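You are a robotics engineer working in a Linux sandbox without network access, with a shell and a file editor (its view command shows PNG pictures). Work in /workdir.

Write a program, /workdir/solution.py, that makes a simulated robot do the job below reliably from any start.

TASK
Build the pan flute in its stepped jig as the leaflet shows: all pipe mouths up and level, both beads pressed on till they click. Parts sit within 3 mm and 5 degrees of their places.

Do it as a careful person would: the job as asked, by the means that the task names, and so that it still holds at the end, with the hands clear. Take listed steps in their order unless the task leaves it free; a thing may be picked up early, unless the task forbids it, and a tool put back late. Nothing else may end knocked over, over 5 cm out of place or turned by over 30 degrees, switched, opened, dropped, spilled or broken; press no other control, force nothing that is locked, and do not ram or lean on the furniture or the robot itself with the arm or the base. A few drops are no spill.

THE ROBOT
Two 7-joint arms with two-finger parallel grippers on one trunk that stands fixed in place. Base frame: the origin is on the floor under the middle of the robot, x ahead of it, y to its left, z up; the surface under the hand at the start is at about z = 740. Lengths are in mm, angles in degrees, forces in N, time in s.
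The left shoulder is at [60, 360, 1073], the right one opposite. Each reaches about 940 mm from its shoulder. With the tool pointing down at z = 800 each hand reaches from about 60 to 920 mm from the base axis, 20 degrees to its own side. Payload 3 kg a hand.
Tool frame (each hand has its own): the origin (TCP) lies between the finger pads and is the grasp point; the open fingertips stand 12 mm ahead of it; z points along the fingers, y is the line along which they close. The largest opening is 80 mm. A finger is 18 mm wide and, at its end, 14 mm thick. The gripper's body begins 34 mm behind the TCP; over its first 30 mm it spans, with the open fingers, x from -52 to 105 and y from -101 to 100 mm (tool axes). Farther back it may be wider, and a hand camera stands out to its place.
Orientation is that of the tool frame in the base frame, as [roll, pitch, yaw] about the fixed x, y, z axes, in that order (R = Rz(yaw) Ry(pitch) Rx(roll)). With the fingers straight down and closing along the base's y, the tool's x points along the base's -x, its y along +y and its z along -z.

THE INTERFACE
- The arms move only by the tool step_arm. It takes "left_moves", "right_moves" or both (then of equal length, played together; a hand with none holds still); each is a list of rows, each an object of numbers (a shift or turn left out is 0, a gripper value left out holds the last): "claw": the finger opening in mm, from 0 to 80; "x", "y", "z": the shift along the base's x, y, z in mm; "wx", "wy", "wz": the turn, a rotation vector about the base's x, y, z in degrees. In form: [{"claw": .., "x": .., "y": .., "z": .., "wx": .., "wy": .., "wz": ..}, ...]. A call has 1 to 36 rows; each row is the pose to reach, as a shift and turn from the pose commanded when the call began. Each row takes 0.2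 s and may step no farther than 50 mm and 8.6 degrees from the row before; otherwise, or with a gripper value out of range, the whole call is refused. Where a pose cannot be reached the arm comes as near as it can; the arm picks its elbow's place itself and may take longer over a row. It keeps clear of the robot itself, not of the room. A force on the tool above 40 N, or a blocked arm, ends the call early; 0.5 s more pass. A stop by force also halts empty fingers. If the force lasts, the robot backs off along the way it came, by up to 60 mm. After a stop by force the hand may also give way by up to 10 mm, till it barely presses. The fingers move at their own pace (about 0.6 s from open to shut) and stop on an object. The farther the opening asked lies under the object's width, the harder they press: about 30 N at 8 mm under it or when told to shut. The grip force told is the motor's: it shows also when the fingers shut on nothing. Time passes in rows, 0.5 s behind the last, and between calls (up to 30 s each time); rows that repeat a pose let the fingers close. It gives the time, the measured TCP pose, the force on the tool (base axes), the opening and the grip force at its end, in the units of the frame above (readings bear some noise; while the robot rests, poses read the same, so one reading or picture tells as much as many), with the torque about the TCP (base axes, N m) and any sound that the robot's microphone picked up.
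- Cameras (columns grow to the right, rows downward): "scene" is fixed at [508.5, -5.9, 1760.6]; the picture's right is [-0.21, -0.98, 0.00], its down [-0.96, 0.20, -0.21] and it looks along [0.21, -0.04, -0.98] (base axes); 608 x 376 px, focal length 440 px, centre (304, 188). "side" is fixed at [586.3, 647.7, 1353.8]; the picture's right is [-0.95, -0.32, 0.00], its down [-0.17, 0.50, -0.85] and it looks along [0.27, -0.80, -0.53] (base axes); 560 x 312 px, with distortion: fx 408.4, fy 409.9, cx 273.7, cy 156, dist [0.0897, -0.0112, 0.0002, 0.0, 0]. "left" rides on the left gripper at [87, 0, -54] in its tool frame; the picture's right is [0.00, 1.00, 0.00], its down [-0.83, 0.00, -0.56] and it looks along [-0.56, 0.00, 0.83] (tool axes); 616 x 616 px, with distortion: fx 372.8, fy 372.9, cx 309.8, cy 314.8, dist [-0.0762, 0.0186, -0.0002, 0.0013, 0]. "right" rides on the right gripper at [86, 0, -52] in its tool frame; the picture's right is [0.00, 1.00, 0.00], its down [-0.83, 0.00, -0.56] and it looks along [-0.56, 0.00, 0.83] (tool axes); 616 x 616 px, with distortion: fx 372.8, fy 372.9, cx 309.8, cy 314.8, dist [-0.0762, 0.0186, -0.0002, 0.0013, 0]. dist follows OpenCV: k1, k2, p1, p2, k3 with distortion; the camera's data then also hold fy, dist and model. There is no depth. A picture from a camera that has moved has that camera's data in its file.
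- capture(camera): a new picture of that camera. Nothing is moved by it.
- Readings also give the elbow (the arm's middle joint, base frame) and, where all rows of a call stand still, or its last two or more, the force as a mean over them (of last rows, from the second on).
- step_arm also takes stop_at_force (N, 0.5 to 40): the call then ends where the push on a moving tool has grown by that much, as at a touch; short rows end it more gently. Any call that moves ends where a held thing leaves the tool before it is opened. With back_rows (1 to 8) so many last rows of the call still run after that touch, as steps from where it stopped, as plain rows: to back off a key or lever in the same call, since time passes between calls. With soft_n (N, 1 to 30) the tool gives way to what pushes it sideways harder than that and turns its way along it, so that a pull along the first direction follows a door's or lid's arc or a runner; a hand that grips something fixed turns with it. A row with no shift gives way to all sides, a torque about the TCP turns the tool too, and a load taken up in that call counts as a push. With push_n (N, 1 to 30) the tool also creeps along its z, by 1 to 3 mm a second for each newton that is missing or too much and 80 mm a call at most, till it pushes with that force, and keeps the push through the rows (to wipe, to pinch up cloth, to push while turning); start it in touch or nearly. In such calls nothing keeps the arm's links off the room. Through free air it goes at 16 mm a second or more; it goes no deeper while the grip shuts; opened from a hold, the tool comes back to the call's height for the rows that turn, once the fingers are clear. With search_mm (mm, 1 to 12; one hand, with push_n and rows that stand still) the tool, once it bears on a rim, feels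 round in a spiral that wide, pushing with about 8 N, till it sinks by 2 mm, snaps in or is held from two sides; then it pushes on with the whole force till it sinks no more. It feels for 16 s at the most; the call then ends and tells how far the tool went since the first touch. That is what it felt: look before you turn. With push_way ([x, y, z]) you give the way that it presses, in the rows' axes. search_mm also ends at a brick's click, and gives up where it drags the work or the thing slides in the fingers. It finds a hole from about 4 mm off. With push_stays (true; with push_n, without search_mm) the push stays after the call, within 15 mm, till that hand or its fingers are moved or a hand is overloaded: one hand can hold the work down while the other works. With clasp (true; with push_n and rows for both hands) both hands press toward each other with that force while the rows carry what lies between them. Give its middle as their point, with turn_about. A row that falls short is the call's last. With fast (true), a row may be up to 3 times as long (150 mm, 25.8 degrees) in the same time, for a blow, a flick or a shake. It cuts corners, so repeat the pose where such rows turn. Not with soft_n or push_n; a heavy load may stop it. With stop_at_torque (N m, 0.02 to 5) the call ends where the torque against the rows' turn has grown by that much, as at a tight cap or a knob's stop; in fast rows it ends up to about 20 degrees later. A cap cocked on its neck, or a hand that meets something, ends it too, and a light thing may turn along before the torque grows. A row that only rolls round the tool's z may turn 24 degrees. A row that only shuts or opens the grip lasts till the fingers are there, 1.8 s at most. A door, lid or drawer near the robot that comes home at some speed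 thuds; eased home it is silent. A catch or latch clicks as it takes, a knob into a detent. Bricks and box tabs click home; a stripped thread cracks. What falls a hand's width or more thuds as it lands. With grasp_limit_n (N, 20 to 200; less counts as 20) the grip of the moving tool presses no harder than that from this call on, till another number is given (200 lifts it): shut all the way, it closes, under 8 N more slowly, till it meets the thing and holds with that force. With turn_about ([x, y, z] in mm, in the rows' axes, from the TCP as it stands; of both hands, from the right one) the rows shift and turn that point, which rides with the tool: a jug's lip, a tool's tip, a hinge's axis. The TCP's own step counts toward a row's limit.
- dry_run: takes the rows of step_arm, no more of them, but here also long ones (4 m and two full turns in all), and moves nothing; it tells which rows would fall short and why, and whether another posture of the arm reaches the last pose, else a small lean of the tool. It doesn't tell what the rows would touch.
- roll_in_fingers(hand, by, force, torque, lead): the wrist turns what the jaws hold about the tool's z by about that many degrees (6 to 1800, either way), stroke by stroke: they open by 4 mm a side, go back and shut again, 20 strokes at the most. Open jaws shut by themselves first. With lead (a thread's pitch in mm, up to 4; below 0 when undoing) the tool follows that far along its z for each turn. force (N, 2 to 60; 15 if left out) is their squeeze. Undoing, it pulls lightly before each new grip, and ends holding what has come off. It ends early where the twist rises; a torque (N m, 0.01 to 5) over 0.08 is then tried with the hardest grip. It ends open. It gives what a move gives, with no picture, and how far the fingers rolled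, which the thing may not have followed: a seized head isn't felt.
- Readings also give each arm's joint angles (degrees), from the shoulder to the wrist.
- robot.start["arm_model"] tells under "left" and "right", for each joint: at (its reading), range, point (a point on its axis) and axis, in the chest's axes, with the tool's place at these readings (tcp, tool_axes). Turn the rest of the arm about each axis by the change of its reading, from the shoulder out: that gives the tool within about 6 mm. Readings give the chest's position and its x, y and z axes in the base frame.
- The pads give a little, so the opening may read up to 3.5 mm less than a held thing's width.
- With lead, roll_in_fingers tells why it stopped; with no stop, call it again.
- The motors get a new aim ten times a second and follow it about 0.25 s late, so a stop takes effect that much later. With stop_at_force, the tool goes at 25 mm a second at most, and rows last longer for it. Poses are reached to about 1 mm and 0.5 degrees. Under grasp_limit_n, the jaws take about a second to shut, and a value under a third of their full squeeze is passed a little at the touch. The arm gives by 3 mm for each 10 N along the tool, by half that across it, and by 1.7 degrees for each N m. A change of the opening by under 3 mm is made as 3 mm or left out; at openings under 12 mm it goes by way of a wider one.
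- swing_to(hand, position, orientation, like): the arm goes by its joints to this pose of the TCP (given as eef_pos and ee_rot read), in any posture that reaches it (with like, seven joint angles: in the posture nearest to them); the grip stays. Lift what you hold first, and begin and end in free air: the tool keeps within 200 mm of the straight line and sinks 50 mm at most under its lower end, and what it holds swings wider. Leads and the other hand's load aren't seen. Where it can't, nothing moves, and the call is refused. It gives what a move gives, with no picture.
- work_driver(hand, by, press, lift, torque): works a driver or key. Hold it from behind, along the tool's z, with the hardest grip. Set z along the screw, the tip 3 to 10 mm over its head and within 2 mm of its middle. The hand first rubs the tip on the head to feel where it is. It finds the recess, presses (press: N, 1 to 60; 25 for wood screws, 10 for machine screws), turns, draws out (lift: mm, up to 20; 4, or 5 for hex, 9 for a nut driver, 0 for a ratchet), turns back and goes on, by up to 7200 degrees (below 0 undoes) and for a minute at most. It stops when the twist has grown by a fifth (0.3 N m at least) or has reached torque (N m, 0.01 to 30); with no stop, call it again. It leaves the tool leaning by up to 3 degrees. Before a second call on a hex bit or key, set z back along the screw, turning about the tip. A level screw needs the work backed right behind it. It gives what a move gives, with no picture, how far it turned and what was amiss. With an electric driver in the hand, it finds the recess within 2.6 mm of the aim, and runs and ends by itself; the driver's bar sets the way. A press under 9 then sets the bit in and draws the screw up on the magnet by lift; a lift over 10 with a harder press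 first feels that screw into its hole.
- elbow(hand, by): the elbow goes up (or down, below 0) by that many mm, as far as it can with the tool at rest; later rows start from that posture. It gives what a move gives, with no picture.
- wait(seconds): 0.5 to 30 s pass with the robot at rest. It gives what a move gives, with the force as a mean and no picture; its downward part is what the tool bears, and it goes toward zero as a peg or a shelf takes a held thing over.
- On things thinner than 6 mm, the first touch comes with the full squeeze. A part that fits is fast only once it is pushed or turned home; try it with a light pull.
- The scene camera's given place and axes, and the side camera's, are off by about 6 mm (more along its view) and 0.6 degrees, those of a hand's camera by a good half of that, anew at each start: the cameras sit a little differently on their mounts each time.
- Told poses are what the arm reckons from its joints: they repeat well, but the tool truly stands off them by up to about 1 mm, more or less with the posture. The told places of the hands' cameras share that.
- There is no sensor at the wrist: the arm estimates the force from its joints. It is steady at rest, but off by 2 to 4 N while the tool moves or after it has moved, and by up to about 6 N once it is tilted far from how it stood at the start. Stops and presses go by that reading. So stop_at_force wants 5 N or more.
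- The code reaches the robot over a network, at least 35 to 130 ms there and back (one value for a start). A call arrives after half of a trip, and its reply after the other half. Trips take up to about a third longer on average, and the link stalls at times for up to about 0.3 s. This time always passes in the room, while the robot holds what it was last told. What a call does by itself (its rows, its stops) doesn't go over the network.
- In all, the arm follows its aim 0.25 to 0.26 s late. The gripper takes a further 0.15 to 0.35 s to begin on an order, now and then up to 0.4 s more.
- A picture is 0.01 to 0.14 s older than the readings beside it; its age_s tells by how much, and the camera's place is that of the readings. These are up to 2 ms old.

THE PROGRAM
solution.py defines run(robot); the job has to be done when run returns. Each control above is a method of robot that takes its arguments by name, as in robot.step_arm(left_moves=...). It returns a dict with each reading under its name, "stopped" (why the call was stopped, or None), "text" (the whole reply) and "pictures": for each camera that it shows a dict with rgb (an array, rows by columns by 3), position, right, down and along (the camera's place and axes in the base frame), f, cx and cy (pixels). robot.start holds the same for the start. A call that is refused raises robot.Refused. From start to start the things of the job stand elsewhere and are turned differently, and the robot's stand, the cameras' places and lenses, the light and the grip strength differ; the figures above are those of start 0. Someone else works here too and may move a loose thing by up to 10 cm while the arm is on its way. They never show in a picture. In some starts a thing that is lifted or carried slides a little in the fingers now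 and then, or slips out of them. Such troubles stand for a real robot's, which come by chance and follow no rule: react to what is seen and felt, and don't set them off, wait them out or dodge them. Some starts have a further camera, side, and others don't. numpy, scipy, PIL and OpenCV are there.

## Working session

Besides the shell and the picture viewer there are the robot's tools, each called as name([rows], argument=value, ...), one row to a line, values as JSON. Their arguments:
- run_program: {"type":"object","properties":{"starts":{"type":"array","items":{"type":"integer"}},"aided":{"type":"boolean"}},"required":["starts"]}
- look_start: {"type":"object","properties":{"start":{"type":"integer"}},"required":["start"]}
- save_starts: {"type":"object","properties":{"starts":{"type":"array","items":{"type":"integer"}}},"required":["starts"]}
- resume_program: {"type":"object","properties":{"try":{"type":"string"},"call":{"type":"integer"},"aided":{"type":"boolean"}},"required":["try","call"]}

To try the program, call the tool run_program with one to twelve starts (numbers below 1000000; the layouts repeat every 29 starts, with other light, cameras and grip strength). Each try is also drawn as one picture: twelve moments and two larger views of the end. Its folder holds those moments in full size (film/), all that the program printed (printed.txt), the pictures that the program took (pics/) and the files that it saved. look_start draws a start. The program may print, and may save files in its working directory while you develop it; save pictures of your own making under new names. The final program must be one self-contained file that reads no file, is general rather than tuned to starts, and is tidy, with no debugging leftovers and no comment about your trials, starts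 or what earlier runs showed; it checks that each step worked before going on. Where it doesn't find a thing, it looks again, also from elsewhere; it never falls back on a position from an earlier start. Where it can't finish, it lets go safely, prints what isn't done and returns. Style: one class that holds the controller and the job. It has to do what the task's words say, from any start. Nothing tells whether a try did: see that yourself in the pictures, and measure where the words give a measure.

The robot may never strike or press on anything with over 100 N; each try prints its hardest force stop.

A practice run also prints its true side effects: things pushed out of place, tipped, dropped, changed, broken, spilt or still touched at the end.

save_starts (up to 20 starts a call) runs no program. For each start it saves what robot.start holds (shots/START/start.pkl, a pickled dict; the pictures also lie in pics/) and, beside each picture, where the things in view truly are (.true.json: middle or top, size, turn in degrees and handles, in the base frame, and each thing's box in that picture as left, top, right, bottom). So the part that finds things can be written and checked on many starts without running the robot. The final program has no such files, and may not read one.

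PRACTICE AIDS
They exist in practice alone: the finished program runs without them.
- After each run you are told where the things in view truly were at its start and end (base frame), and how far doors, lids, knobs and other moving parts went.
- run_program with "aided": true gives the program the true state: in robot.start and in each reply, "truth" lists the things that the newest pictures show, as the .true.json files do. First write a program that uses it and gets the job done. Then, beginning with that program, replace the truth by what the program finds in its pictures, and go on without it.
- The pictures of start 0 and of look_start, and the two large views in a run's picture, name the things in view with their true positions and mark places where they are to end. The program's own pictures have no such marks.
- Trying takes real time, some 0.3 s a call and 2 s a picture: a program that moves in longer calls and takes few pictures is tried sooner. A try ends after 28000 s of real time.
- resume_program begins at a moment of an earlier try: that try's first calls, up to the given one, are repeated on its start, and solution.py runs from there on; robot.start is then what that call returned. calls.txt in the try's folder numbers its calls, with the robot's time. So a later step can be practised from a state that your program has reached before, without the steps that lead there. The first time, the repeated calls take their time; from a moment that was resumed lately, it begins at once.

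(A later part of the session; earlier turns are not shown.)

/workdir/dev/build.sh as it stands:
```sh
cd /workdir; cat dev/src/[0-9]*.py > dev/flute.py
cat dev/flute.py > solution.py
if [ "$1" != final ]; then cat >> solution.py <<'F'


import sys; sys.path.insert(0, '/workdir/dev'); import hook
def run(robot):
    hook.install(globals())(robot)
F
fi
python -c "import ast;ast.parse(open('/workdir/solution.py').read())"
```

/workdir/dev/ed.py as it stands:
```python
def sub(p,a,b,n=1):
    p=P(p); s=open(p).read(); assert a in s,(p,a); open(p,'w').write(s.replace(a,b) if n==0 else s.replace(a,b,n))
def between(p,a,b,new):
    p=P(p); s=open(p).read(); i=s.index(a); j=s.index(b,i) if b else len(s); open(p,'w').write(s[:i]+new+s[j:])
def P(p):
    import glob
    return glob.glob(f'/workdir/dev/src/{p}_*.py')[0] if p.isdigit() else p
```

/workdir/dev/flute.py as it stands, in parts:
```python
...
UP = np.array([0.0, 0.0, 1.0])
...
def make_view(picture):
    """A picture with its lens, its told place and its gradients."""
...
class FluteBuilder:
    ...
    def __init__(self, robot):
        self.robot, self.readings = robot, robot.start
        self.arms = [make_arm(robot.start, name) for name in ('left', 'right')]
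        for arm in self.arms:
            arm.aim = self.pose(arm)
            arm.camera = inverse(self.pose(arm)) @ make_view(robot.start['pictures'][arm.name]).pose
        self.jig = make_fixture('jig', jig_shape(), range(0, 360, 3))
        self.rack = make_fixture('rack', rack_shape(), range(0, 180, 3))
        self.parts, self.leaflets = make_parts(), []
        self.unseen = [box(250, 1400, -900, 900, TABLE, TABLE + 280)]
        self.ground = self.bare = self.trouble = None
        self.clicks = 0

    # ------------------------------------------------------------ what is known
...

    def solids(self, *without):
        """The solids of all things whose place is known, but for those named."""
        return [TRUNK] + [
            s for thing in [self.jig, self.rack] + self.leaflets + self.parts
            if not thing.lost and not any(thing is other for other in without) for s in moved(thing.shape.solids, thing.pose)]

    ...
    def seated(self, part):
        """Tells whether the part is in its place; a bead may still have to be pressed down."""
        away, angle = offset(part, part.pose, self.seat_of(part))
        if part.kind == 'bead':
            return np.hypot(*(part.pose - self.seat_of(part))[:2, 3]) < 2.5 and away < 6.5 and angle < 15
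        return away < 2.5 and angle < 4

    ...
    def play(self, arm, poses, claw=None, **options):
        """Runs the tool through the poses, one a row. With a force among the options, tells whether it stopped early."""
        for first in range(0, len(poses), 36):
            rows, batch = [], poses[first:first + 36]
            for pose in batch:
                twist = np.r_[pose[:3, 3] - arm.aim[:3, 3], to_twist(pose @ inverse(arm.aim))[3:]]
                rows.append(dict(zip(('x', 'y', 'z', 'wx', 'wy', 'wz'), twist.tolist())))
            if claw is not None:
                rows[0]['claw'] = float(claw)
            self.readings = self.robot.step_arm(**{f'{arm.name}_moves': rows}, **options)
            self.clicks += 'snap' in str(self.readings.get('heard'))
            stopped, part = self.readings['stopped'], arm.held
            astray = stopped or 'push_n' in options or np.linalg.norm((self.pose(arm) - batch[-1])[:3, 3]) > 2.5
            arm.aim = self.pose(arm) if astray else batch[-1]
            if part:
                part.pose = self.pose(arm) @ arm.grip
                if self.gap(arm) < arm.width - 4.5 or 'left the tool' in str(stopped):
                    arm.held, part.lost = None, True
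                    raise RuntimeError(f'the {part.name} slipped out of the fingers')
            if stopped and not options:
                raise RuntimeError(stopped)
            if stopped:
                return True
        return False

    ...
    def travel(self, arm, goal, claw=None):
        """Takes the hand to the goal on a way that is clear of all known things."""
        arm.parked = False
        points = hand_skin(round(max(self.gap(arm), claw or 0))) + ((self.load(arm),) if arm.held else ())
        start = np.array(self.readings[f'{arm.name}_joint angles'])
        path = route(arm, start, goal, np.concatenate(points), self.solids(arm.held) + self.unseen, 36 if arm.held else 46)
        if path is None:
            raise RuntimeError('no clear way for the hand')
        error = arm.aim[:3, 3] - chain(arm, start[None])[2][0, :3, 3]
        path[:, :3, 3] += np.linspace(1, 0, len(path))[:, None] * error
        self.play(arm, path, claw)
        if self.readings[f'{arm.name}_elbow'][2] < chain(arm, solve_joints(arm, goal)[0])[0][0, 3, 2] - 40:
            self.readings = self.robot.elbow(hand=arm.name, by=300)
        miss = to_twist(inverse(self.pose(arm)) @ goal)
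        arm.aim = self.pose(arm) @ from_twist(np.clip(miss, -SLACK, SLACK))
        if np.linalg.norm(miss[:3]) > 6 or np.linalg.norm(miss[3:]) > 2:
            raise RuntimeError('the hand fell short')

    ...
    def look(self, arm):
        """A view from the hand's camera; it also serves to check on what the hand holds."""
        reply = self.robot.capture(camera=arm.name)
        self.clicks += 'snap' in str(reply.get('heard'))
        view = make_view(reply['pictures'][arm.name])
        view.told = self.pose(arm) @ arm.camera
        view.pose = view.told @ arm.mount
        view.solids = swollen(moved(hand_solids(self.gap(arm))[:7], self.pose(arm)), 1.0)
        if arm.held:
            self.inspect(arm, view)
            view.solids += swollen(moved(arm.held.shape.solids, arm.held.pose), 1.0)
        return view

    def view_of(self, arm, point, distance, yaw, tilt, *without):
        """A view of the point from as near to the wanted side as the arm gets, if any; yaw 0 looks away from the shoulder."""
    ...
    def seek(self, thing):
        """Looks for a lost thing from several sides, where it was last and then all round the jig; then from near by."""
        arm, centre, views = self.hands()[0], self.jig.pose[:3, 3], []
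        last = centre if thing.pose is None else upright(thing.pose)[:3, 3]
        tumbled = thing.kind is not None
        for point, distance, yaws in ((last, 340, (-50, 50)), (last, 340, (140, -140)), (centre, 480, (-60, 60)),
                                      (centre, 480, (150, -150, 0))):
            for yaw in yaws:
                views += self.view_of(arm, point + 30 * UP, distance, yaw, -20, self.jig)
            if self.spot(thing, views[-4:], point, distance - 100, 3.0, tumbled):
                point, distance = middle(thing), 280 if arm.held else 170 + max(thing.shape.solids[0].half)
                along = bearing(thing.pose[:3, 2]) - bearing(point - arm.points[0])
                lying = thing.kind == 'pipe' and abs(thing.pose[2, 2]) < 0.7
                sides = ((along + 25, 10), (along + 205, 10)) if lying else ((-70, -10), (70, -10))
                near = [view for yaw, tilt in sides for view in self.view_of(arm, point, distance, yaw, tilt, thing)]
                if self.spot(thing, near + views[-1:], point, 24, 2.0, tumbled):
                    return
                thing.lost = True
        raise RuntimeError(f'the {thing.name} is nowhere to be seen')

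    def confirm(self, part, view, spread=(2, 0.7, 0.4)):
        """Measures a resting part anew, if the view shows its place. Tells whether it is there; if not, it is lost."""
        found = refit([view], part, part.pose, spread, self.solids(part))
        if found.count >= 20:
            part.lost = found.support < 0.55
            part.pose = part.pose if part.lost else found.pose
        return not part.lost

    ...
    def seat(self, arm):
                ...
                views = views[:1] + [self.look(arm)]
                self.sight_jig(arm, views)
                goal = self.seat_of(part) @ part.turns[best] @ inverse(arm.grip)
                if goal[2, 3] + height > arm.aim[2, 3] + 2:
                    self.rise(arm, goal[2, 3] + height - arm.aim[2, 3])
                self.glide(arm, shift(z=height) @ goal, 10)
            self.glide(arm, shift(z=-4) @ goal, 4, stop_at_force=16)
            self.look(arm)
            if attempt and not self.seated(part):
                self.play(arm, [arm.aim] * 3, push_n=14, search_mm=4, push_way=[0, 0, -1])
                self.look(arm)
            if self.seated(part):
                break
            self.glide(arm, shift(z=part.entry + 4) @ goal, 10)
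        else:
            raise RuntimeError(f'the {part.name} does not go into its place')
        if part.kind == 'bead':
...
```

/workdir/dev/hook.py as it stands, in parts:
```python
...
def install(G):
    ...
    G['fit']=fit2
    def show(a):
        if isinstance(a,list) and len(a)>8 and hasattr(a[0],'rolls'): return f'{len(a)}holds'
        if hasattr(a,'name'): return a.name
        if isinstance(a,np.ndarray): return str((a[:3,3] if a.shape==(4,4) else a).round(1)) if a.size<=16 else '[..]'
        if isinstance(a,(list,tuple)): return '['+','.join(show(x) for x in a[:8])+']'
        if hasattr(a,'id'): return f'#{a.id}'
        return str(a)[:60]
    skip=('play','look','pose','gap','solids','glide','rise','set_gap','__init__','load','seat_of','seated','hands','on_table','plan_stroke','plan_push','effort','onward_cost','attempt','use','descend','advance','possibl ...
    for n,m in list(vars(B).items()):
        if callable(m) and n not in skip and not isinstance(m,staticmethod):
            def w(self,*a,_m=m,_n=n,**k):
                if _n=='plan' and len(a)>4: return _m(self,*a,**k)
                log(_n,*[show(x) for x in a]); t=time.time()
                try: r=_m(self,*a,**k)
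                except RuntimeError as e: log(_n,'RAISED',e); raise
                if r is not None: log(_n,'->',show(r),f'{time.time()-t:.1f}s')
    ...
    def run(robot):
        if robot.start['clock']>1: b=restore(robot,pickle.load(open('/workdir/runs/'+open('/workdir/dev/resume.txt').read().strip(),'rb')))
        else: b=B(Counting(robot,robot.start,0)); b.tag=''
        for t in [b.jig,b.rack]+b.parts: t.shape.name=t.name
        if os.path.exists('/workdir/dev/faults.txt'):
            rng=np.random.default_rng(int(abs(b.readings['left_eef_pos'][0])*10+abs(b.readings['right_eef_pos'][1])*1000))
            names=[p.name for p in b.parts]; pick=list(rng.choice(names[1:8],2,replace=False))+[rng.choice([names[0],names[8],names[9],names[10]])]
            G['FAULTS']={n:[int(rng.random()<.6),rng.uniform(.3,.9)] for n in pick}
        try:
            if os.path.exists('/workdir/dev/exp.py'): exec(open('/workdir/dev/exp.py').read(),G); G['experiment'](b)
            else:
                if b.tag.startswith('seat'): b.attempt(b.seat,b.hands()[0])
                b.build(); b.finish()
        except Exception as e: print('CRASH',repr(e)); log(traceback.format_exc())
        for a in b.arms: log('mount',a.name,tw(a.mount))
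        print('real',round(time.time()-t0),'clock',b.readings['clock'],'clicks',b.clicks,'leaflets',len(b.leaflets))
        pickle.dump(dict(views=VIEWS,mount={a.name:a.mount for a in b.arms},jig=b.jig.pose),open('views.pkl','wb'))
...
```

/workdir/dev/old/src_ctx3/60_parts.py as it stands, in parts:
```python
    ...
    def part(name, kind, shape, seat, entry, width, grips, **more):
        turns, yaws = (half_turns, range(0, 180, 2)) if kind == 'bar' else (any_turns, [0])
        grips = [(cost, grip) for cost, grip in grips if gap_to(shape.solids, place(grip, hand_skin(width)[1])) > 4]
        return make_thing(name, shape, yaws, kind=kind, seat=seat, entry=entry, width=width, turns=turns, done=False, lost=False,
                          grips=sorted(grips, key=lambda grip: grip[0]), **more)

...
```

```bash
cd /workdir; python - <<'E'
import sys; sys.path.insert(0,'/workdir/dev')
from ed import *
sub('70','''            self.readings = self.robot.step_arm(**{f'{arm.name}_moves': rows}, **options)
            self.clicks += 'snap' in str(self.readings.get('heard'))
''','''            self.readings = self.listen(self.robot.step_arm(**{f'{arm.name}_moves': rows}, **options))
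''')
sub('70','''        reply = self.robot.capture(camera=arm.name)
        self.clicks += 'snap' in str(reply.get('heard'))
        view = make_view(reply['pictures'][arm.name])
''','''        view = make_view(self.listen(self.robot.capture(camera=arm.name))['pictures'][arm.name])
''')
sub('70',"self.readings = self.robot.elbow(hand=arm.name, by=300)","self.readings = self.listen(self.robot.elbow(hand=arm.name, by=300))")
sub('70','''    def solids(self, *without):''','''    def listen(self, reply):
        """Counts the beads that click on, less those that pop off again. Hands the reply on."""
        heard = str(reply.get('heard'))
        self.clicks += heard.count('snap') - heard.count('pop')
        return reply

    def solids(self, *without):''')
sub('70',"            if attempt and not self.seated(part):","            if attempt and part.kind != 'pipe' and not self.seated(part):")
sub('70',"part.lost = found.support < 0.55","part.lost = found.support < (0.42 if part.kind == 'bead' else 0.55)")
sub('70',"views += self.view_of(arm, point + 30 * UP, distance, yaw, -20, self.jig)","views += self.view_of(arm, point + 30 * UP, distance, yaw + 40 * self.vain_searches, -20, self.jig)")
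sub('70',"""                thing.lost = True
        raise RuntimeError(f'the {thing.name} is nowhere to be seen')""","""                thing.lost = True
        self.vain_searches += 1
        raise RuntimeError(f'the {thing.name} is nowhere to be seen')""")
sub('70',"        self.clicks = 0\n","        self.clicks = self.vain_searches = 0\n")
E
sed -i "s/skip=('play',/skip=('play','listen',/" dev/hook.py; sh dev/build.sh; cat dev/t_drop.py | cut -c1-250; export OMP_NUM_THREADS=1 OPENBLAS_NUM_THREADS=1; (python dev/t_survey.py v/s1.png 024_start291 024_start295 024_start299 024_start300 024_start311 > /tmp/a.txt 2>&1 &  python dev/t_survey.py v/s2.png 024_start313 024_start314 024_start316 024_start318 024_start301 > /tmp/b.txt 2>&1; wait); cat /tmp/a.txt /tmp/b.txt | cut -c1-200
```

```text
import sys,re,time; sys.path.insert(0,'/workdir/dev')
from lv import *; from ck import ck
import flute
def cases(run):
    """after each drop: the part, ids of its two views"""
    L=open(f'/workdir/runs/{run}/log.txt').read().split('\n'); out=[]; cur=None
    for l in L:
        m=re.search(r'\] pick (.*?) namespace',l)
        if m: cur=[m.group(1),[],False]; out.append(cur)
        if cur and 'claw=40' in l: cur[2]=True
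        m=re.search(r'look #(\d+)',l)
        if m and cur and cur[2] and len(cur[1])<2: cur[1].append(int(m.group(1)))
    return [(a,b) for a,b,c in out if c and len(b)==2]
def truth_of(part,V):
    for v in V[::-1]:
        for t in v.d['truth'] or []:
            if 'size' in t and (part.kind=='pipe' and 'pipe' in t['name'] and t['size'][2]==2*part.shape.middle[2] or part.kind=='bar' and part.name.split()[0] in t['name']): return [t]
        if part.kind=='bead':
            b=[t for t in v.d['truth'] or [] if 'bead' in t['name']]
            if len(b)==2: return b
    return []
if __name__=='__main__':
  for run in sys.argv[1:]:
    b=ck(sorted(glob.glob(f'/workdir/runs/{run}/ck_*'))[-1].split('runs/')[1]); P={p.name:p for p in b.parts}
    for name,ids in cases(run):
        D,V=load(run,ids); part=P[name]
        for p in b.parts:
            if not p.lost: p.pose=V[0].d['things'][p.name]
        part.pose=V[0].d['things'][name]; part.lost=True
        if 'pipe' in name or 'upper' in name or 'bead' in name:
            if b.parts[0].lost: b.parts[0].lost=False; b.parts[0].pose=V[0].d['things']['pegged bar']
            t0=time.time(); ok=b.spot(part,V,upright(part.pose)[:3,3],240,3.0,True)
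            T=truth_of(part,V)
            err=min([np.linalg.norm(middle(part)-t['centre']) for t in T],default=-1)
            print(run[-3:],name,ids,'found' if ok else 'NONE ',*((middle(part).round(),'lean',round(lean(part.pose)),'err %.1f'%err,'BAD' if err>5 else '') if ok else ()),'| true',[(t['centre'],t['tilt']) for t in T],'%.1fs'%(time.time()-t0),flush=Tr
024_start291 1 2 0.1 0.6 0.5 0.4 0.5 0.6 0.4 0.4 0.4 0.9 0.2 0.1 10
024_start295 5 2 1.2 1.4 1.1 1.0 1.1 1.2 1.0 0.9 1.3 0.4 0.6 1.4 10
024_start299 9 2 1.6 0.8 1.6 1.7 2.0 1.9 1.4 1.5 1.8 1.1 1.5 1.0 11
024_start300 10 2 0.8 1.3 1.6 0.6 1.3 0.8 1.2 0.7 0.9 1.0 1.2 1.2 10
024_start311 21 2 2.0 1.4 2.0 1.4 1.6 1.4 1.8 1.8 1.6 0.8 1.4 1.2 10
024_start313 23 1 0.5 0.9 1.3 0.8 0.5 0.7 0.4 0.4 1.2 0.6 0.7 0.3 10
024_start314 24 2 0.7 0.4 0.4 0.5 0.8 0.7 0.5 0.5 0.7 0.7 0.6 0.7 11
024_start316 26 2 1.2 1.1 0.1 0.9 0.3 0.8 0.6 1.0 0.6 1.0 0.9 0.8 11
024_start318 28 2 0.4 0.6 0.7 0.7 0.9 0.8 0.6 0.4 0.6 0.4 0.4 0.5 10
024_start301 11 2 0.6 0.5 0.9 0.8 0.9 0.8 0.6 0.8 0.8 0.5 1.0 0.5 9
```

```bash
cd /workdir; export OMP_NUM_THREADS=1 OPENBLAS_NUM_THREADS=1; (timeout 560 python dev/t_drop.py 021_start201 021_start205 021_start209 > /tmp/a.txt 2>&1 &  timeout 560 python dev/t_drop.py 021_start210 021_start216 021_start223 > /tmp/b.txt 2>&1; wait); cat /tmp/a.txt /tmp/b.txt | grep -c found; cat /tmp/a.txt /tmp/b.txt | grep -E "NONE|BAD|Error" | cut -c1-200
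```

```text
41
201 orange pipe [115, 116] found [ 739. -138.  807.] lean 0 err 5.5 BAD | true [([738.0, -137.0, 812.0], 0)] 4.7s
201 green pipe [125, 126] NONE  | true [([691.0, -55.0, 790.0], 0)] 4.6s
201 teal pipe [130, 131] found [ 724. -203.  776.] lean 124 err 8.1 BAD | true [([725.0, -205.0, 768.0], 78)] 4.5s
209 blue pipe [38, 39] NONE  | true [([674.0, 78.0, 780.0], 0)] 5.0s
209 second bead [49, 50] NONE  | true [([72.0, -82.0, 14.0], 90), ([652.0, 30.0, 749.0], 0)] 3.6s
210 red pipe [15, 16] found [630.  -2. 815.] lean 1 err 5.3 BAD | true [([630.0, -3.0, 820.0], 0)] 4.9s
223 green pipe [35, 36] found [666. 134. 749.] lean 90 err 5.1 BAD | true [([670.0, 137.0, 748.0], 90)] 5.1s
223 purple pipe [50, 51] found [646. 130. 750.] lean 86 err 7.8 BAD | true [([648.0, 130.0, 757.0], 105)] 4.6s
```

```bash
cd /workdir; touch dev/faults.txt; sh dev/build.sh
```

```text
(no output)
```

run_program(starts=[321,325,326,332,334,335], aided=true)

```text
start 321: the program ran to its end; ended at 420 s after 217 calls; force stops 0; side effects: none; picture: runs/025_start321/film.png
truly, at the start (base frame, mm): pegged flute bar middle [588.0, -242.0, 767.0], turned -102.0 degrees; upper flute bar middle [767.0, -328.0, 747.0], turned 47.0 degrees; flute pipe middle [785.0, 48.0, 812.0], turned -90.0 degrees; flute pipe middle [635.0, 48.0, 805.0], turned -90.0 degrees; flute pipe middle [760.0, 92.0, 798.0], turned -90.0 degrees; flute pipe middle [660.0, 92.0, 795.0], turned -90.0 degrees; flute pipe middle [735.0, 48.0, 790.0], turned -90.0 degrees; flute pipe middle [685.0, 48.0, 785.0], turned -90.0 degrees; flute pipe middle [710.0, 92.0, 780.0], turned -90.0 degrees; locking bead middle [658.0, -77.0, 749.0], turned -22.0 degrees; locking bead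 middle [690.0, -156.0, 749.0], turned -169.0 degrees; teal gift box left front ear middle [613.0, 286.0, 741.0], turned to -0.0 degrees (shut 90.0, open 0.0); teal gift box inner wall middle [715.0, 228.0, 741.0], turned to -0.0 degrees (shut 90.0, open 0.0); teal gift box wall top middle [715.0, 257.0, 741.0], turned to -0.0 degrees (shut 90.0, open 0.0); teal gift box front wall middle [715.0, 286.0, 741.0], turned to -0.0 degrees (shut 90.0, open 0.0); teal gift box left side middle [613.0, 383.0, 741.0], turned to -0.0 degrees (shut 90.0, open 0.0)
truly, at the end (base frame, mm): pegged flute bar middle [765.0, -135.0, 859.0], turned -90.0 degrees; upper flute bar middle [767.0, -328.0, 747.0], turned 47.0 degrees; flute pipe middle [765.0, -72.0, 828.0], turned -64.0 degrees; flute pipe middle [765.0, -93.0, 835.0], turned -88.0 degrees; flute pipe middle [765.0, -113.0, 842.0], turned -39.0 degrees; flute pipe middle [764.0, -135.0, 845.0], turned -89.0 degrees; flute pipe middle [764.0, -155.0, 850.0], turned 12.0 degrees; flute pipe middle [765.0, -176.0, 855.0], turned -89.0 degrees; flute pipe middle [927.0, -165.0, 748.0], turned -169.0 degrees; locking bead middle [658.0, -77.0, 749.0], turned -22.0 degrees; locking bead middle [690.0, -156.0, 749.0], turned -169.0 degrees
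truly, parts that move: teal gift box left front ear turns from 90 (shut) to 0 (open) degrees: -0 at the start, -0 to -0 on the way, -0 at the end; teal gift box inner wall turns from 90 (shut) to 0 (open) degrees: -0 at the start, -0 to -0 on the way, -0 at the end; teal gift box wall top turns from 90 (shut) to 0 (open) degrees: -0 at the start, -0 to -0 on the way, -0 at the end; teal gift box front wall turns from 90 (shut) to 0 (open) degrees: -0 at the start, -0 to -0 on the way, -0 at the end; teal gift box left side turns from 90 (shut) to 0 (open) degrees: -0 at the start, -0 to -0 on the way, -0 at the end; teal gift box right front ear turns from 90 (shut) to 0 (open) degrees: -0 at the start, -0 to -0 on the way, -0 at the end
DROPPED blue pipe at [685.  47. 843.] t 195.5
TROUBLE t=200 n=131 blue pipe : the blue pipe slipped out of the fingers
seek t=201..223 blue pipe
DROPPED purple pipe at [ 797. -199.  976.] t 263.9
TROUBLE t=269 n=170 purple pipe : the purple pipe slipped out of the fingers
seek t=270..295 purple pipe
TROUBLE t=295 n=179 purple pipe : no hand can take the purple pipe from where it lies
seek t=301..323 purple pipe
TROUBLE t=323 n=188 purple pipe : no hand can take the purple pipe from where it lies
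seek t=329..352 purple pipe
TROUBLE t=352 n=197 purple pipe : no hand can take the purple pipe from where it lies
seek t=358..381 purple pipe
TROUBLE t=381 n=206 purple pipe : no hand can take the purple pipe from where it lies
seek t=387..409 purple pipe
TROUBLE t=409 n=215 purple pipe : no hand can take the purple pipe from where it lies
Not in place: purple pipe, upper bar, first bead, second bead (no hand can take the purple pipe from where it lies).
real 565 clock 419.9 clicks 0 leaflets 2

start 325: the program ran to its end; ended at 587 s after 267 calls; force stops 0; side effects: none; picture: runs/025_start325/film.png
truly, at the start (base frame, mm): pegged flute bar middle [658.0, -214.0, 767.0], turned 178.0 degrees; upper flute bar middle [650.0, -288.0, 747.0], turned 5.0 degrees; flute pipe middle [785.0, 148.0, 812.0], turned -90.0 degrees; flute pipe middle [635.0, 148.0, 805.0], turned -90.0 degrees; flute pipe middle [760.0, 192.0, 798.0], turned -90.0 degrees; flute pipe middle [660.0, 192.0, 795.0], turned -90.0 degrees; flute pipe middle [735.0, 148.0, 790.0], turned -90.0 degrees; flute pipe middle [685.0, 148.0, 785.0], turned -90.0 degrees; flute pipe middle [710.0, 192.0, 780.0], turned -90.0 degrees; locking bead middle [566.0, -23.0, 749.0], turned -163.0 degrees; locking bead middle [652.0, 30.0, 749.0], turned -101.0 degrees; teal gift box left front ear middle [613.0, 386.0, 741.0], turned to -0.0 degrees (shut 90.0, open 0.0); teal gift box inner wall middle [715.0, 329.0, 741.0], turned to -0.0 degrees (shut 90.0, open 0.0); teal gift box wall top middle [715.0, 357.0, 741.0], turned to -0.0 degrees (shut 90.0, open 0.0); teal gift box front wall middle [715.0, 386.0, 741.0], turned to -0.0 degrees (shut 90.0, open 0.0); teal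 gift box left side middle [613.0, 483.0, 741.0], turned to -0.0 degrees (shut 90.0, open 0.0)
truly, at the end (base frame, mm): pegged flute bar middle [765.0, -35.0, 859.0], turned -90.0 degrees; upper flute bar middle [741.0, -186.0, 754.0], turned 2.0 degrees; flute pipe middle [765.0, 28.0, 828.0], turned -80.0 degrees; flute pipe middle [765.0, 7.0, 835.0], turned -130.0 degrees; flute pipe middle [766.0, -13.0, 842.0], turned -117.0 degrees; flute pipe middle [765.0, -35.0, 845.0], turned 16.0 degrees; flute pipe middle [765.0, -55.0, 850.0], turned -92.0 degrees; flute pipe middle [765.0, -76.0, 855.0], turned -30.0 degrees; flute pipe middle [764.0, -97.0, 860.0], turned -31.0 degrees; locking bead middle [566.0, -23.0, 749.0], turned -163.0 degrees; locking bead middle [652.0, 30.0, 749.0], turned -101.0 degrees
truly, parts that move: teal gift box left front ear turns from 90 (shut) to 0 (open) degrees: -0 at the start, -0 to -0 on the way, -0 at the end; teal gift box inner wall turns from 90 (shut) to 0 (open) degrees: -0 at the start, -0 to -0 on the way, -0 at the end; teal gift box wall top turns from 90 (shut) to 0 (open) degrees: -0 at the start, -0 to -0 on the way, -0 at the end; teal gift box front wall turns from 90 (shut) to 0 (open) degrees: -0 at the start, -0 to -0 on the way, -0 at the end; teal gift box left side turns from 90 (shut) to 0 (open) degrees: -0 at the start, -0 to -0 on the way, -0 at the end; teal gift box right front ear turns from 90 (shut) to 0 (open) degrees: -0 at the start, -0 to -0 on the way, -0 at the end
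DROPPED red pipe at [786. 148. 875.] t 89.9
DROPPED green pipe at [ 706.  -15. 1119.] t 182.1
TROUBLE t=188 n=111 green pipe : the green pipe slipped out of the fingers
seek t=188..206 green pipe
DROPPED upper bar at [ 699. -202.  970.] t 354.2
TROUBLE t=360 n=207 upper bar : the upper bar slipped out of the fingers
TROUBLE t=421 n=226 upper bar : the upper bar is nowhere to be seen
TROUBLE t=460 n=236 upper bar : the upper bar is nowhere to be seen
TROUBLE t=499 n=246 upper bar : the upper bar is nowhere to be seen
TROUBLE t=536 n=256 upper bar : the upper bar is nowhere to be seen
TROUBLE t=570 n=266 upper bar : the upper bar is nowhere to be seen
Not in place: upper bar, first bead, second bead (the upper bar is nowhere to be seen).
real 793 clock 587.3 clicks 0 leaflets 1

start 326: the program ran to its end; ended at 870 s after 410 calls; force stops 0; side effects: none; picture: runs/025_start326/film.png
truly, at the start (base frame, mm): pegged flute bar middle [439.0, 153.0, 767.0], turned 12.0 degrees; upper flute bar middle [267.0, 129.0, 747.0], turned -84.0 degrees; flute pipe middle [698.0, 15.0, 812.0], turned 180.0 degrees; flute pipe middle [698.0, 165.0, 805.0], turned 180.0 degrees; flute pipe middle [742.0, 40.0, 798.0], turned 180.0 degrees; flute pipe middle [742.0, 140.0, 795.0], turned 180.0 degrees; flute pipe middle [698.0, 65.0, 790.0], turned 180.0 degrees; flute pipe middle [698.0, 115.0, 785.0], turned 180.0 degrees; flute pipe middle [742.0, 90.0, 780.0], turned 180.0 degrees; locking bead middle [534.0, -72.0, 749.0], turned -53.0 degrees; locking bead middle [657.0, -91.0, 749.0], turned -168.0 degrees; leaflet middle [600.0, -258.0, 873.0], turned -170.0 degrees
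truly, at the end (base frame, mm): pegged flute bar middle [515.0, 35.0, 859.0], turned 0.0 degrees; upper flute bar middle [515.0, 35.0, 869.0], turned 180.0 degrees; flute pipe middle [578.0, 35.0, 828.0], turned -139.0 degrees; flute pipe middle [558.0, 35.0, 835.0], turned -131.0 degrees; flute pipe middle [536.0, 34.0, 842.0], turned -120.0 degrees; flute pipe middle [515.0, 35.0, 845.0], turned -132.0 degrees; flute pipe middle [494.0, 35.0, 850.0], turned -151.0 degrees; flute pipe middle [474.0, 35.0, 855.0], turned -112.0 degrees; flute pipe middle [453.0, 35.0, 859.0], turned 55.0 degrees; locking bead middle [605.0, 35.0, 885.0], turned 18.0 degrees; locking bead middle [425.0, 35.0, 885.0], turned -96.0 degrees
truly, parts that move: teal gift box inner wall turns from 90 (shut) to 0 (open) degrees: -0 at the start, -0 to -0 on the way, -0 at the end; teal gift box wall top turns from 90 (shut) to 0 (open) degrees: -0 at the start, -0 to -0 on the way, -0 at the end; teal gift box left front ear turns from 90 (shut) to 0 (open) degrees: -0 at the start, -0 to -0 on the way, -0 at the end; teal gift box front wall turns from 90 (shut) to 0 (open) degrees: -0 at the start, -0 to -0 on the way, -0 at the end; teal gift box right front ear turns from 90 (shut) to 0 (open) degrees: -0 at the start, -0 to -0 on the way, -0 at the end
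DROPPED teal pipe at [698.  65. 830.] t 176.7
DROPPED purple pipe at [ 525.    2. 1016.] t 240.4
TROUBLE t=246 n=154 purple pipe : the purple pipe slipped out of the fingers
seek t=248..275 purple pipe
seek t=315..340 purple pipe
rake t=275..404 left purple pipe
TROUBLE t=443 n=236 purple pipe : the hand met something on its way down
seek t=444..465 purple pipe
TROUBLE t=505 n=249 purple pipe : the hand met something on its way down
seek t=507..528 purple pipe
move_aside t=528..583 purple pipe
seek t=583..609 purple pipe
DROPPED upper bar at [264. 150. 786.] t 683.6
TROUBLE t=688 n=321 upper bar : the upper bar slipped out of the fingers
seek t=690..712 upper bar
TROUBLE t=751 n=350 first bead : the first bead is not where it was
seek t=753..775 first bead
TROUBLE t=810 n=381 second bead : the second bead is not where it was
seek t=812..836 second bead
The pan flute is built.
real 1137 clock 870.0 clicks 2 leaflets 2

start 332: the program ran to its end; ended at 587 s after 320 calls; force stops 0; side effects: none; picture: runs/025_start332/film.png
truly, at the start (base frame, mm): pegged flute bar middle [685.0, -228.0, 767.0], turned 127.0 degrees; upper flute bar middle [746.0, -364.0, 747.0], turned 0.0 degrees; flute pipe middle [835.0, 48.0, 812.0], turned -90.0 degrees; flute pipe middle [685.0, 48.0, 805.0], turned -90.0 degrees; flute pipe middle [810.0, 92.0, 798.0], turned -90.0 degrees; flute pipe middle [710.0, 92.0, 795.0], turned -90.0 degrees; flute pipe middle [785.0, 48.0, 790.0], turned -90.0 degrees; flute pipe middle [735.0, 48.0, 785.0], turned -90.0 degrees; flute pipe middle [760.0, 92.0, 780.0], turned -90.0 degrees; locking bead middle [634.0, -20.0, 749.0], turned 98.0 degrees; locking bead middle [604.0, -372.0, 749.0], turned 107.0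 degrees; teal gift box left front ear middle [663.0, 286.0, 741.0], turned to -0.0 degrees (shut 90.0, open 0.0)
truly, at the end (base frame, mm): pegged flute bar middle [816.0, -135.0, 859.0], turned 90.0 degrees; upper flute bar middle [815.0, -135.0, 869.0], turned 90.0 degrees; flute pipe middle [815.0, -72.0, 828.0], turned -61.0 degrees; flute pipe middle [815.0, -92.0, 835.0], turned -69.0 degrees; flute pipe middle [815.0, -114.0, 842.0], turned -31.0 degrees; flute pipe middle [815.0, -135.0, 845.0], turned 63.0 degrees; flute pipe middle [815.0, -156.0, 850.0], turned 0.0 degrees; flute pipe middle [815.0, -177.0, 855.0], turned -89.0 degrees; flute pipe middle [815.0, -198.0, 859.0], turned -33.0 degrees; locking bead middle [816.0, -45.0, 885.0], turned 99.0 degrees; locking bead middle [816.0, -225.0, 885.0], turned 127.0 degrees
truly, parts that move: teal gift box left front ear turns from 90 (shut) to 0 (open) degrees: -0 at the start, -0 to -0 on the way, -0 at the end; teal gift box inner wall turns from 90 (shut) to 0 (open) degrees: -0 at the start, -0 to -0 on the way, -0 at the end; teal gift box wall top turns from 90 (shut) to 0 (open) degrees: -0 at the start, -0 to -0 on the way, -0 at the end; teal gift box front wall turns from 90 (shut) to 0 (open) degrees: -0 at the start, -0 to -0 on the way, -0 at the end; teal gift box right front ear turns from 90 (shut) to 0 (open) degrees: -0 at the start, -0 to -0 on the way, -0 at the end; teal gift box left side turns from 90 (shut) to 0 (open) degrees: -0 at the start, -0 to -0 on the way, -0 at the end
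DROPPED green pipe at [714.  83. 946.] t 166.0
TROUBLE t=172 n=98 green pipe : the green pipe slipped out of the fingers
seek t=172..230 green pipe
move_aside t=230..294 green pipe
DROPPED teal pipe at [784.  49. 863.] t 336.1
TROUBLE t=340 n=169 teal pipe : the teal pipe slipped out of the fingers
seek t=342..362 teal pipe
DROPPED second bead at [ 603. -370.  778.] t 509.1
TROUBLE t=514 n=279 second bead : the second bead slipped out of the fingers
seek t=515..534 second bead
TROUBLE t=538 n=290 second bead : the second bead is not where it was
seek t=540..559 second bead
The pan flute is built.
real 794 clock 587.4 clicks 2 leaflets 2

start 334: the program ran to its end; ended at 605 s after 349 calls; force stops 0; side effects: none; picture: runs/025_start334/film.png
truly, at the start (base frame, mm): pegged flute bar middle [454.0, 109.0, 767.0], turned -27.0 degrees; upper flute bar middle [298.0, -41.0, 747.0], turned -89.0 degrees; flute pipe middle [698.0, -85.0, 812.0], turned -180.0 degrees; flute pipe middle [698.0, 65.0, 805.0], turned 180.0 degrees; flute pipe middle [742.0, -60.0, 798.0], turned 180.0 degrees; flute pipe middle [742.0, 40.0, 795.0], turned 180.0 degrees; flute pipe middle [698.0, -35.0, 790.0], turned 180.0 degrees; flute pipe middle [698.0, 15.0, 785.0], turned 180.0 degrees; flute pipe middle [742.0, -10.0, 780.0], turned 180.0 degrees; locking bead middle [360.0, 4.0, 749.0], turned 71.0 degrees; locking bead middle [511.0, -146.0, 749.0], turned -46.0 degrees; leaflet middle [581.0, -322.0, 873.0], turned -169.0 degrees
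truly, at the end (base frame, mm): pegged flute bar middle [516.0, -65.0, 859.0], turned -180.0 degrees; upper flute bar middle [516.0, -66.0, 869.0], turned -180.0 degrees; flute pipe middle [578.0, -65.0, 828.0], turned 170.0 degrees; flute pipe middle [558.0, -66.0, 835.0], turned 112.0 degrees; flute pipe middle [537.0, -66.0, 841.0], turned 120.0 degrees; flute pipe middle [516.0, -65.0, 845.0], turned 110.0 degrees; flute pipe middle [495.0, -65.0, 850.0], turned -9.0 degrees; flute pipe middle [474.0, -65.0, 855.0], turned -111.0 degrees; flute pipe middle [453.0, -65.0, 860.0], turned 115.0 degrees; locking bead middle [426.0, -65.0, 885.0], turned 108.0 degrees; locking bead middle [606.0, -65.0, 885.0], turned 18.0 degrees
truly, parts that move: teal gift box inner wall turns from 90 (shut) to 0 (open) degrees: -0 at the start, -0 to -0 on the way, -0 at the end; teal gift box wall top turns from 90 (shut) to 0 (open) degrees: -0 at the start, -0 to -0 on the way, -0 at the end; teal gift box right front ear turns from 90 (shut) to 0 (open) degrees: -0 at the start, -0 to -0 on the way, -0 at the end; teal gift box front wall turns from 90 (shut) to 0 (open) degrees: -0 at the start, -0 to -0 on the way, -0 at the end; teal gift box left front ear turns from 90 (shut) to 0 (open) degrees: -0 at the start, -0 to -0 on the way, -0 at the end
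TROUBLE t=111 n=64 orange pipe : the orange pipe slid to the very fingertips
DROPPED teal pipe at [ 676.  -39. 1031.] t 205.4
TROUBLE t=212 n=131 teal pipe : the teal pipe slipped out of the fingers
seek t=214..234 teal pipe
TROUBLE t=314 n=184 blue pipe : the blue pipe slid to the very fingertips
DROPPED purple pipe at [ 724.  -25. 1010.] t 353.9
TROUBLE t=361 n=215 purple pipe : the purple pipe slipped out of the fingers
seek t=363..385 purple pipe
rake t=385..430 left purple pipe
DROPPED first bead at [361.   8. 788.] t 516.8
TROUBLE t=521 n=302 first bead : the first bead slipped out of the fingers
seek t=523..544 first bead
The pan flute is built.
real 801 clock 604.5 clicks 2 leaflets 2

start 335: the program ran to its end; ended at 477 s after 302 calls; force stops 0; side effects: none; picture: runs/025_start335/film.png
truly, at the start (base frame, mm): pegged flute bar middle [552.0, -92.0, 767.0], turned 95.0 degrees; upper flute bar middle [832.0, -342.0, 747.0], turned -153.0 degrees; flute pipe middle [785.0, 48.0, 812.0], turned -90.0 degrees; flute pipe middle [635.0, 48.0, 805.0], turned -90.0 degrees; flute pipe middle [760.0, 92.0, 798.0], turned -90.0 degrees; flute pipe middle [660.0, 92.0, 795.0], turned -90.0 degrees; flute pipe middle [735.0, 48.0, 790.0], turned -90.0 degrees; flute pipe middle [685.0, 48.0, 785.0], turned -90.0 degrees; flute pipe middle [710.0, 92.0, 780.0], turned -90.0 degrees; locking bead middle [721.0, 157.0, 749.0], turned -143.0 degrees; locking bead middle [651.0, -20.0, 749.0], turned -14.0 degrees; teal gift box left front ear middle [613.0, 286.0, 741.0], turned to -0.0 degrees (shut 90.0, open 0.0); teal gift box left side middle [613.0, 383.0, 741.0], turned to -0.0 degrees (shut 90.0, open 0.0); teal gift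 box inner wall middle [715.0, 228.0, 741.0], turned to -0.0 degrees (shut 90.0, open 0.0); teal gift box wall top middle [715.0, 257.0, 741.0], turned to -0.0 degrees (shut 90.0, open 0.0); teal gift box front wall middle [715.0, 286.0, 741.0], turned to -0.0 degrees (shut 90.0, open 0.0)
truly, at the end (base frame, mm): pegged flute bar middle [766.0, -135.0, 859.0], turned 90.0 degrees; upper flute bar middle [766.0, -135.0, 869.0], turned -90.0 degrees; flute pipe middle [766.0, -72.0, 828.0], turned -51.0 degrees; flute pipe middle [765.0, -93.0, 835.0], turned -89.0 degrees; flute pipe middle [766.0, -114.0, 842.0], turned -39.0 degrees; flute pipe middle [765.0, -135.0, 845.0], turned -89.0 degrees; flute pipe middle [765.0, -156.0, 850.0], turned 12.0 degrees; flute pipe middle [765.0, -177.0, 855.0], turned -89.0 degrees; flute pipe middle [765.0, -198.0, 859.0], turned -71.0 degrees; locking bead middle [766.0, -45.0, 885.0], turned -118.0 degrees; locking bead middle [765.0, -225.0, 885.0], turned -73.0 degrees
truly, parts that move: teal gift box left front ear turns from 90 (shut) to 0 (open) degrees: -0 at the start, -0 to -0 on the way, -0 at the end; teal gift box left side turns from 90 (shut) to 0 (open) degrees: -0 at the start, -0 to -0 on the way, -0 at the end; teal gift box inner wall turns from 90 (shut) to 0 (open) degrees: -0 at the start, -0 to -0 on the way, -0 at the end; teal gift box wall top turns from 90 (shut) to 0 (open) degrees: -0 at the start, -0 to -0 on the way, -0 at the end; teal gift box front wall turns from 90 (shut) to 0 (open) degrees: -0 at the start, -0 to -0 on the way, -0 at the end; teal gift box right front ear turns from 90 (shut) to 0 (open) degrees: -0 at the start, -0 to -0 on the way, -0 at the end
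DROPPED pegged bar at [ 723. -109.  869.] t 48.7
TROUBLE t=53 n=25 pegged bar : the pegged bar slipped out of the fingers
seek t=54..77 pegged bar
move_aside t=77..107 pegged bar
DROPPED green pipe at [659.  92. 851.] t 218.9
TROUBLE t=233 n=140 green pipe : the green pipe slid to the very fingertips
DROPPED teal pipe at [735.  48. 853.] t 268.2
TROUBLE t=272 n=169 teal pipe : the teal pipe slipped out of the fingers
seek t=274..293 teal pipe
The pan flute is built.
real 653 clock 477.4 clicks 2 leaflets 2
```

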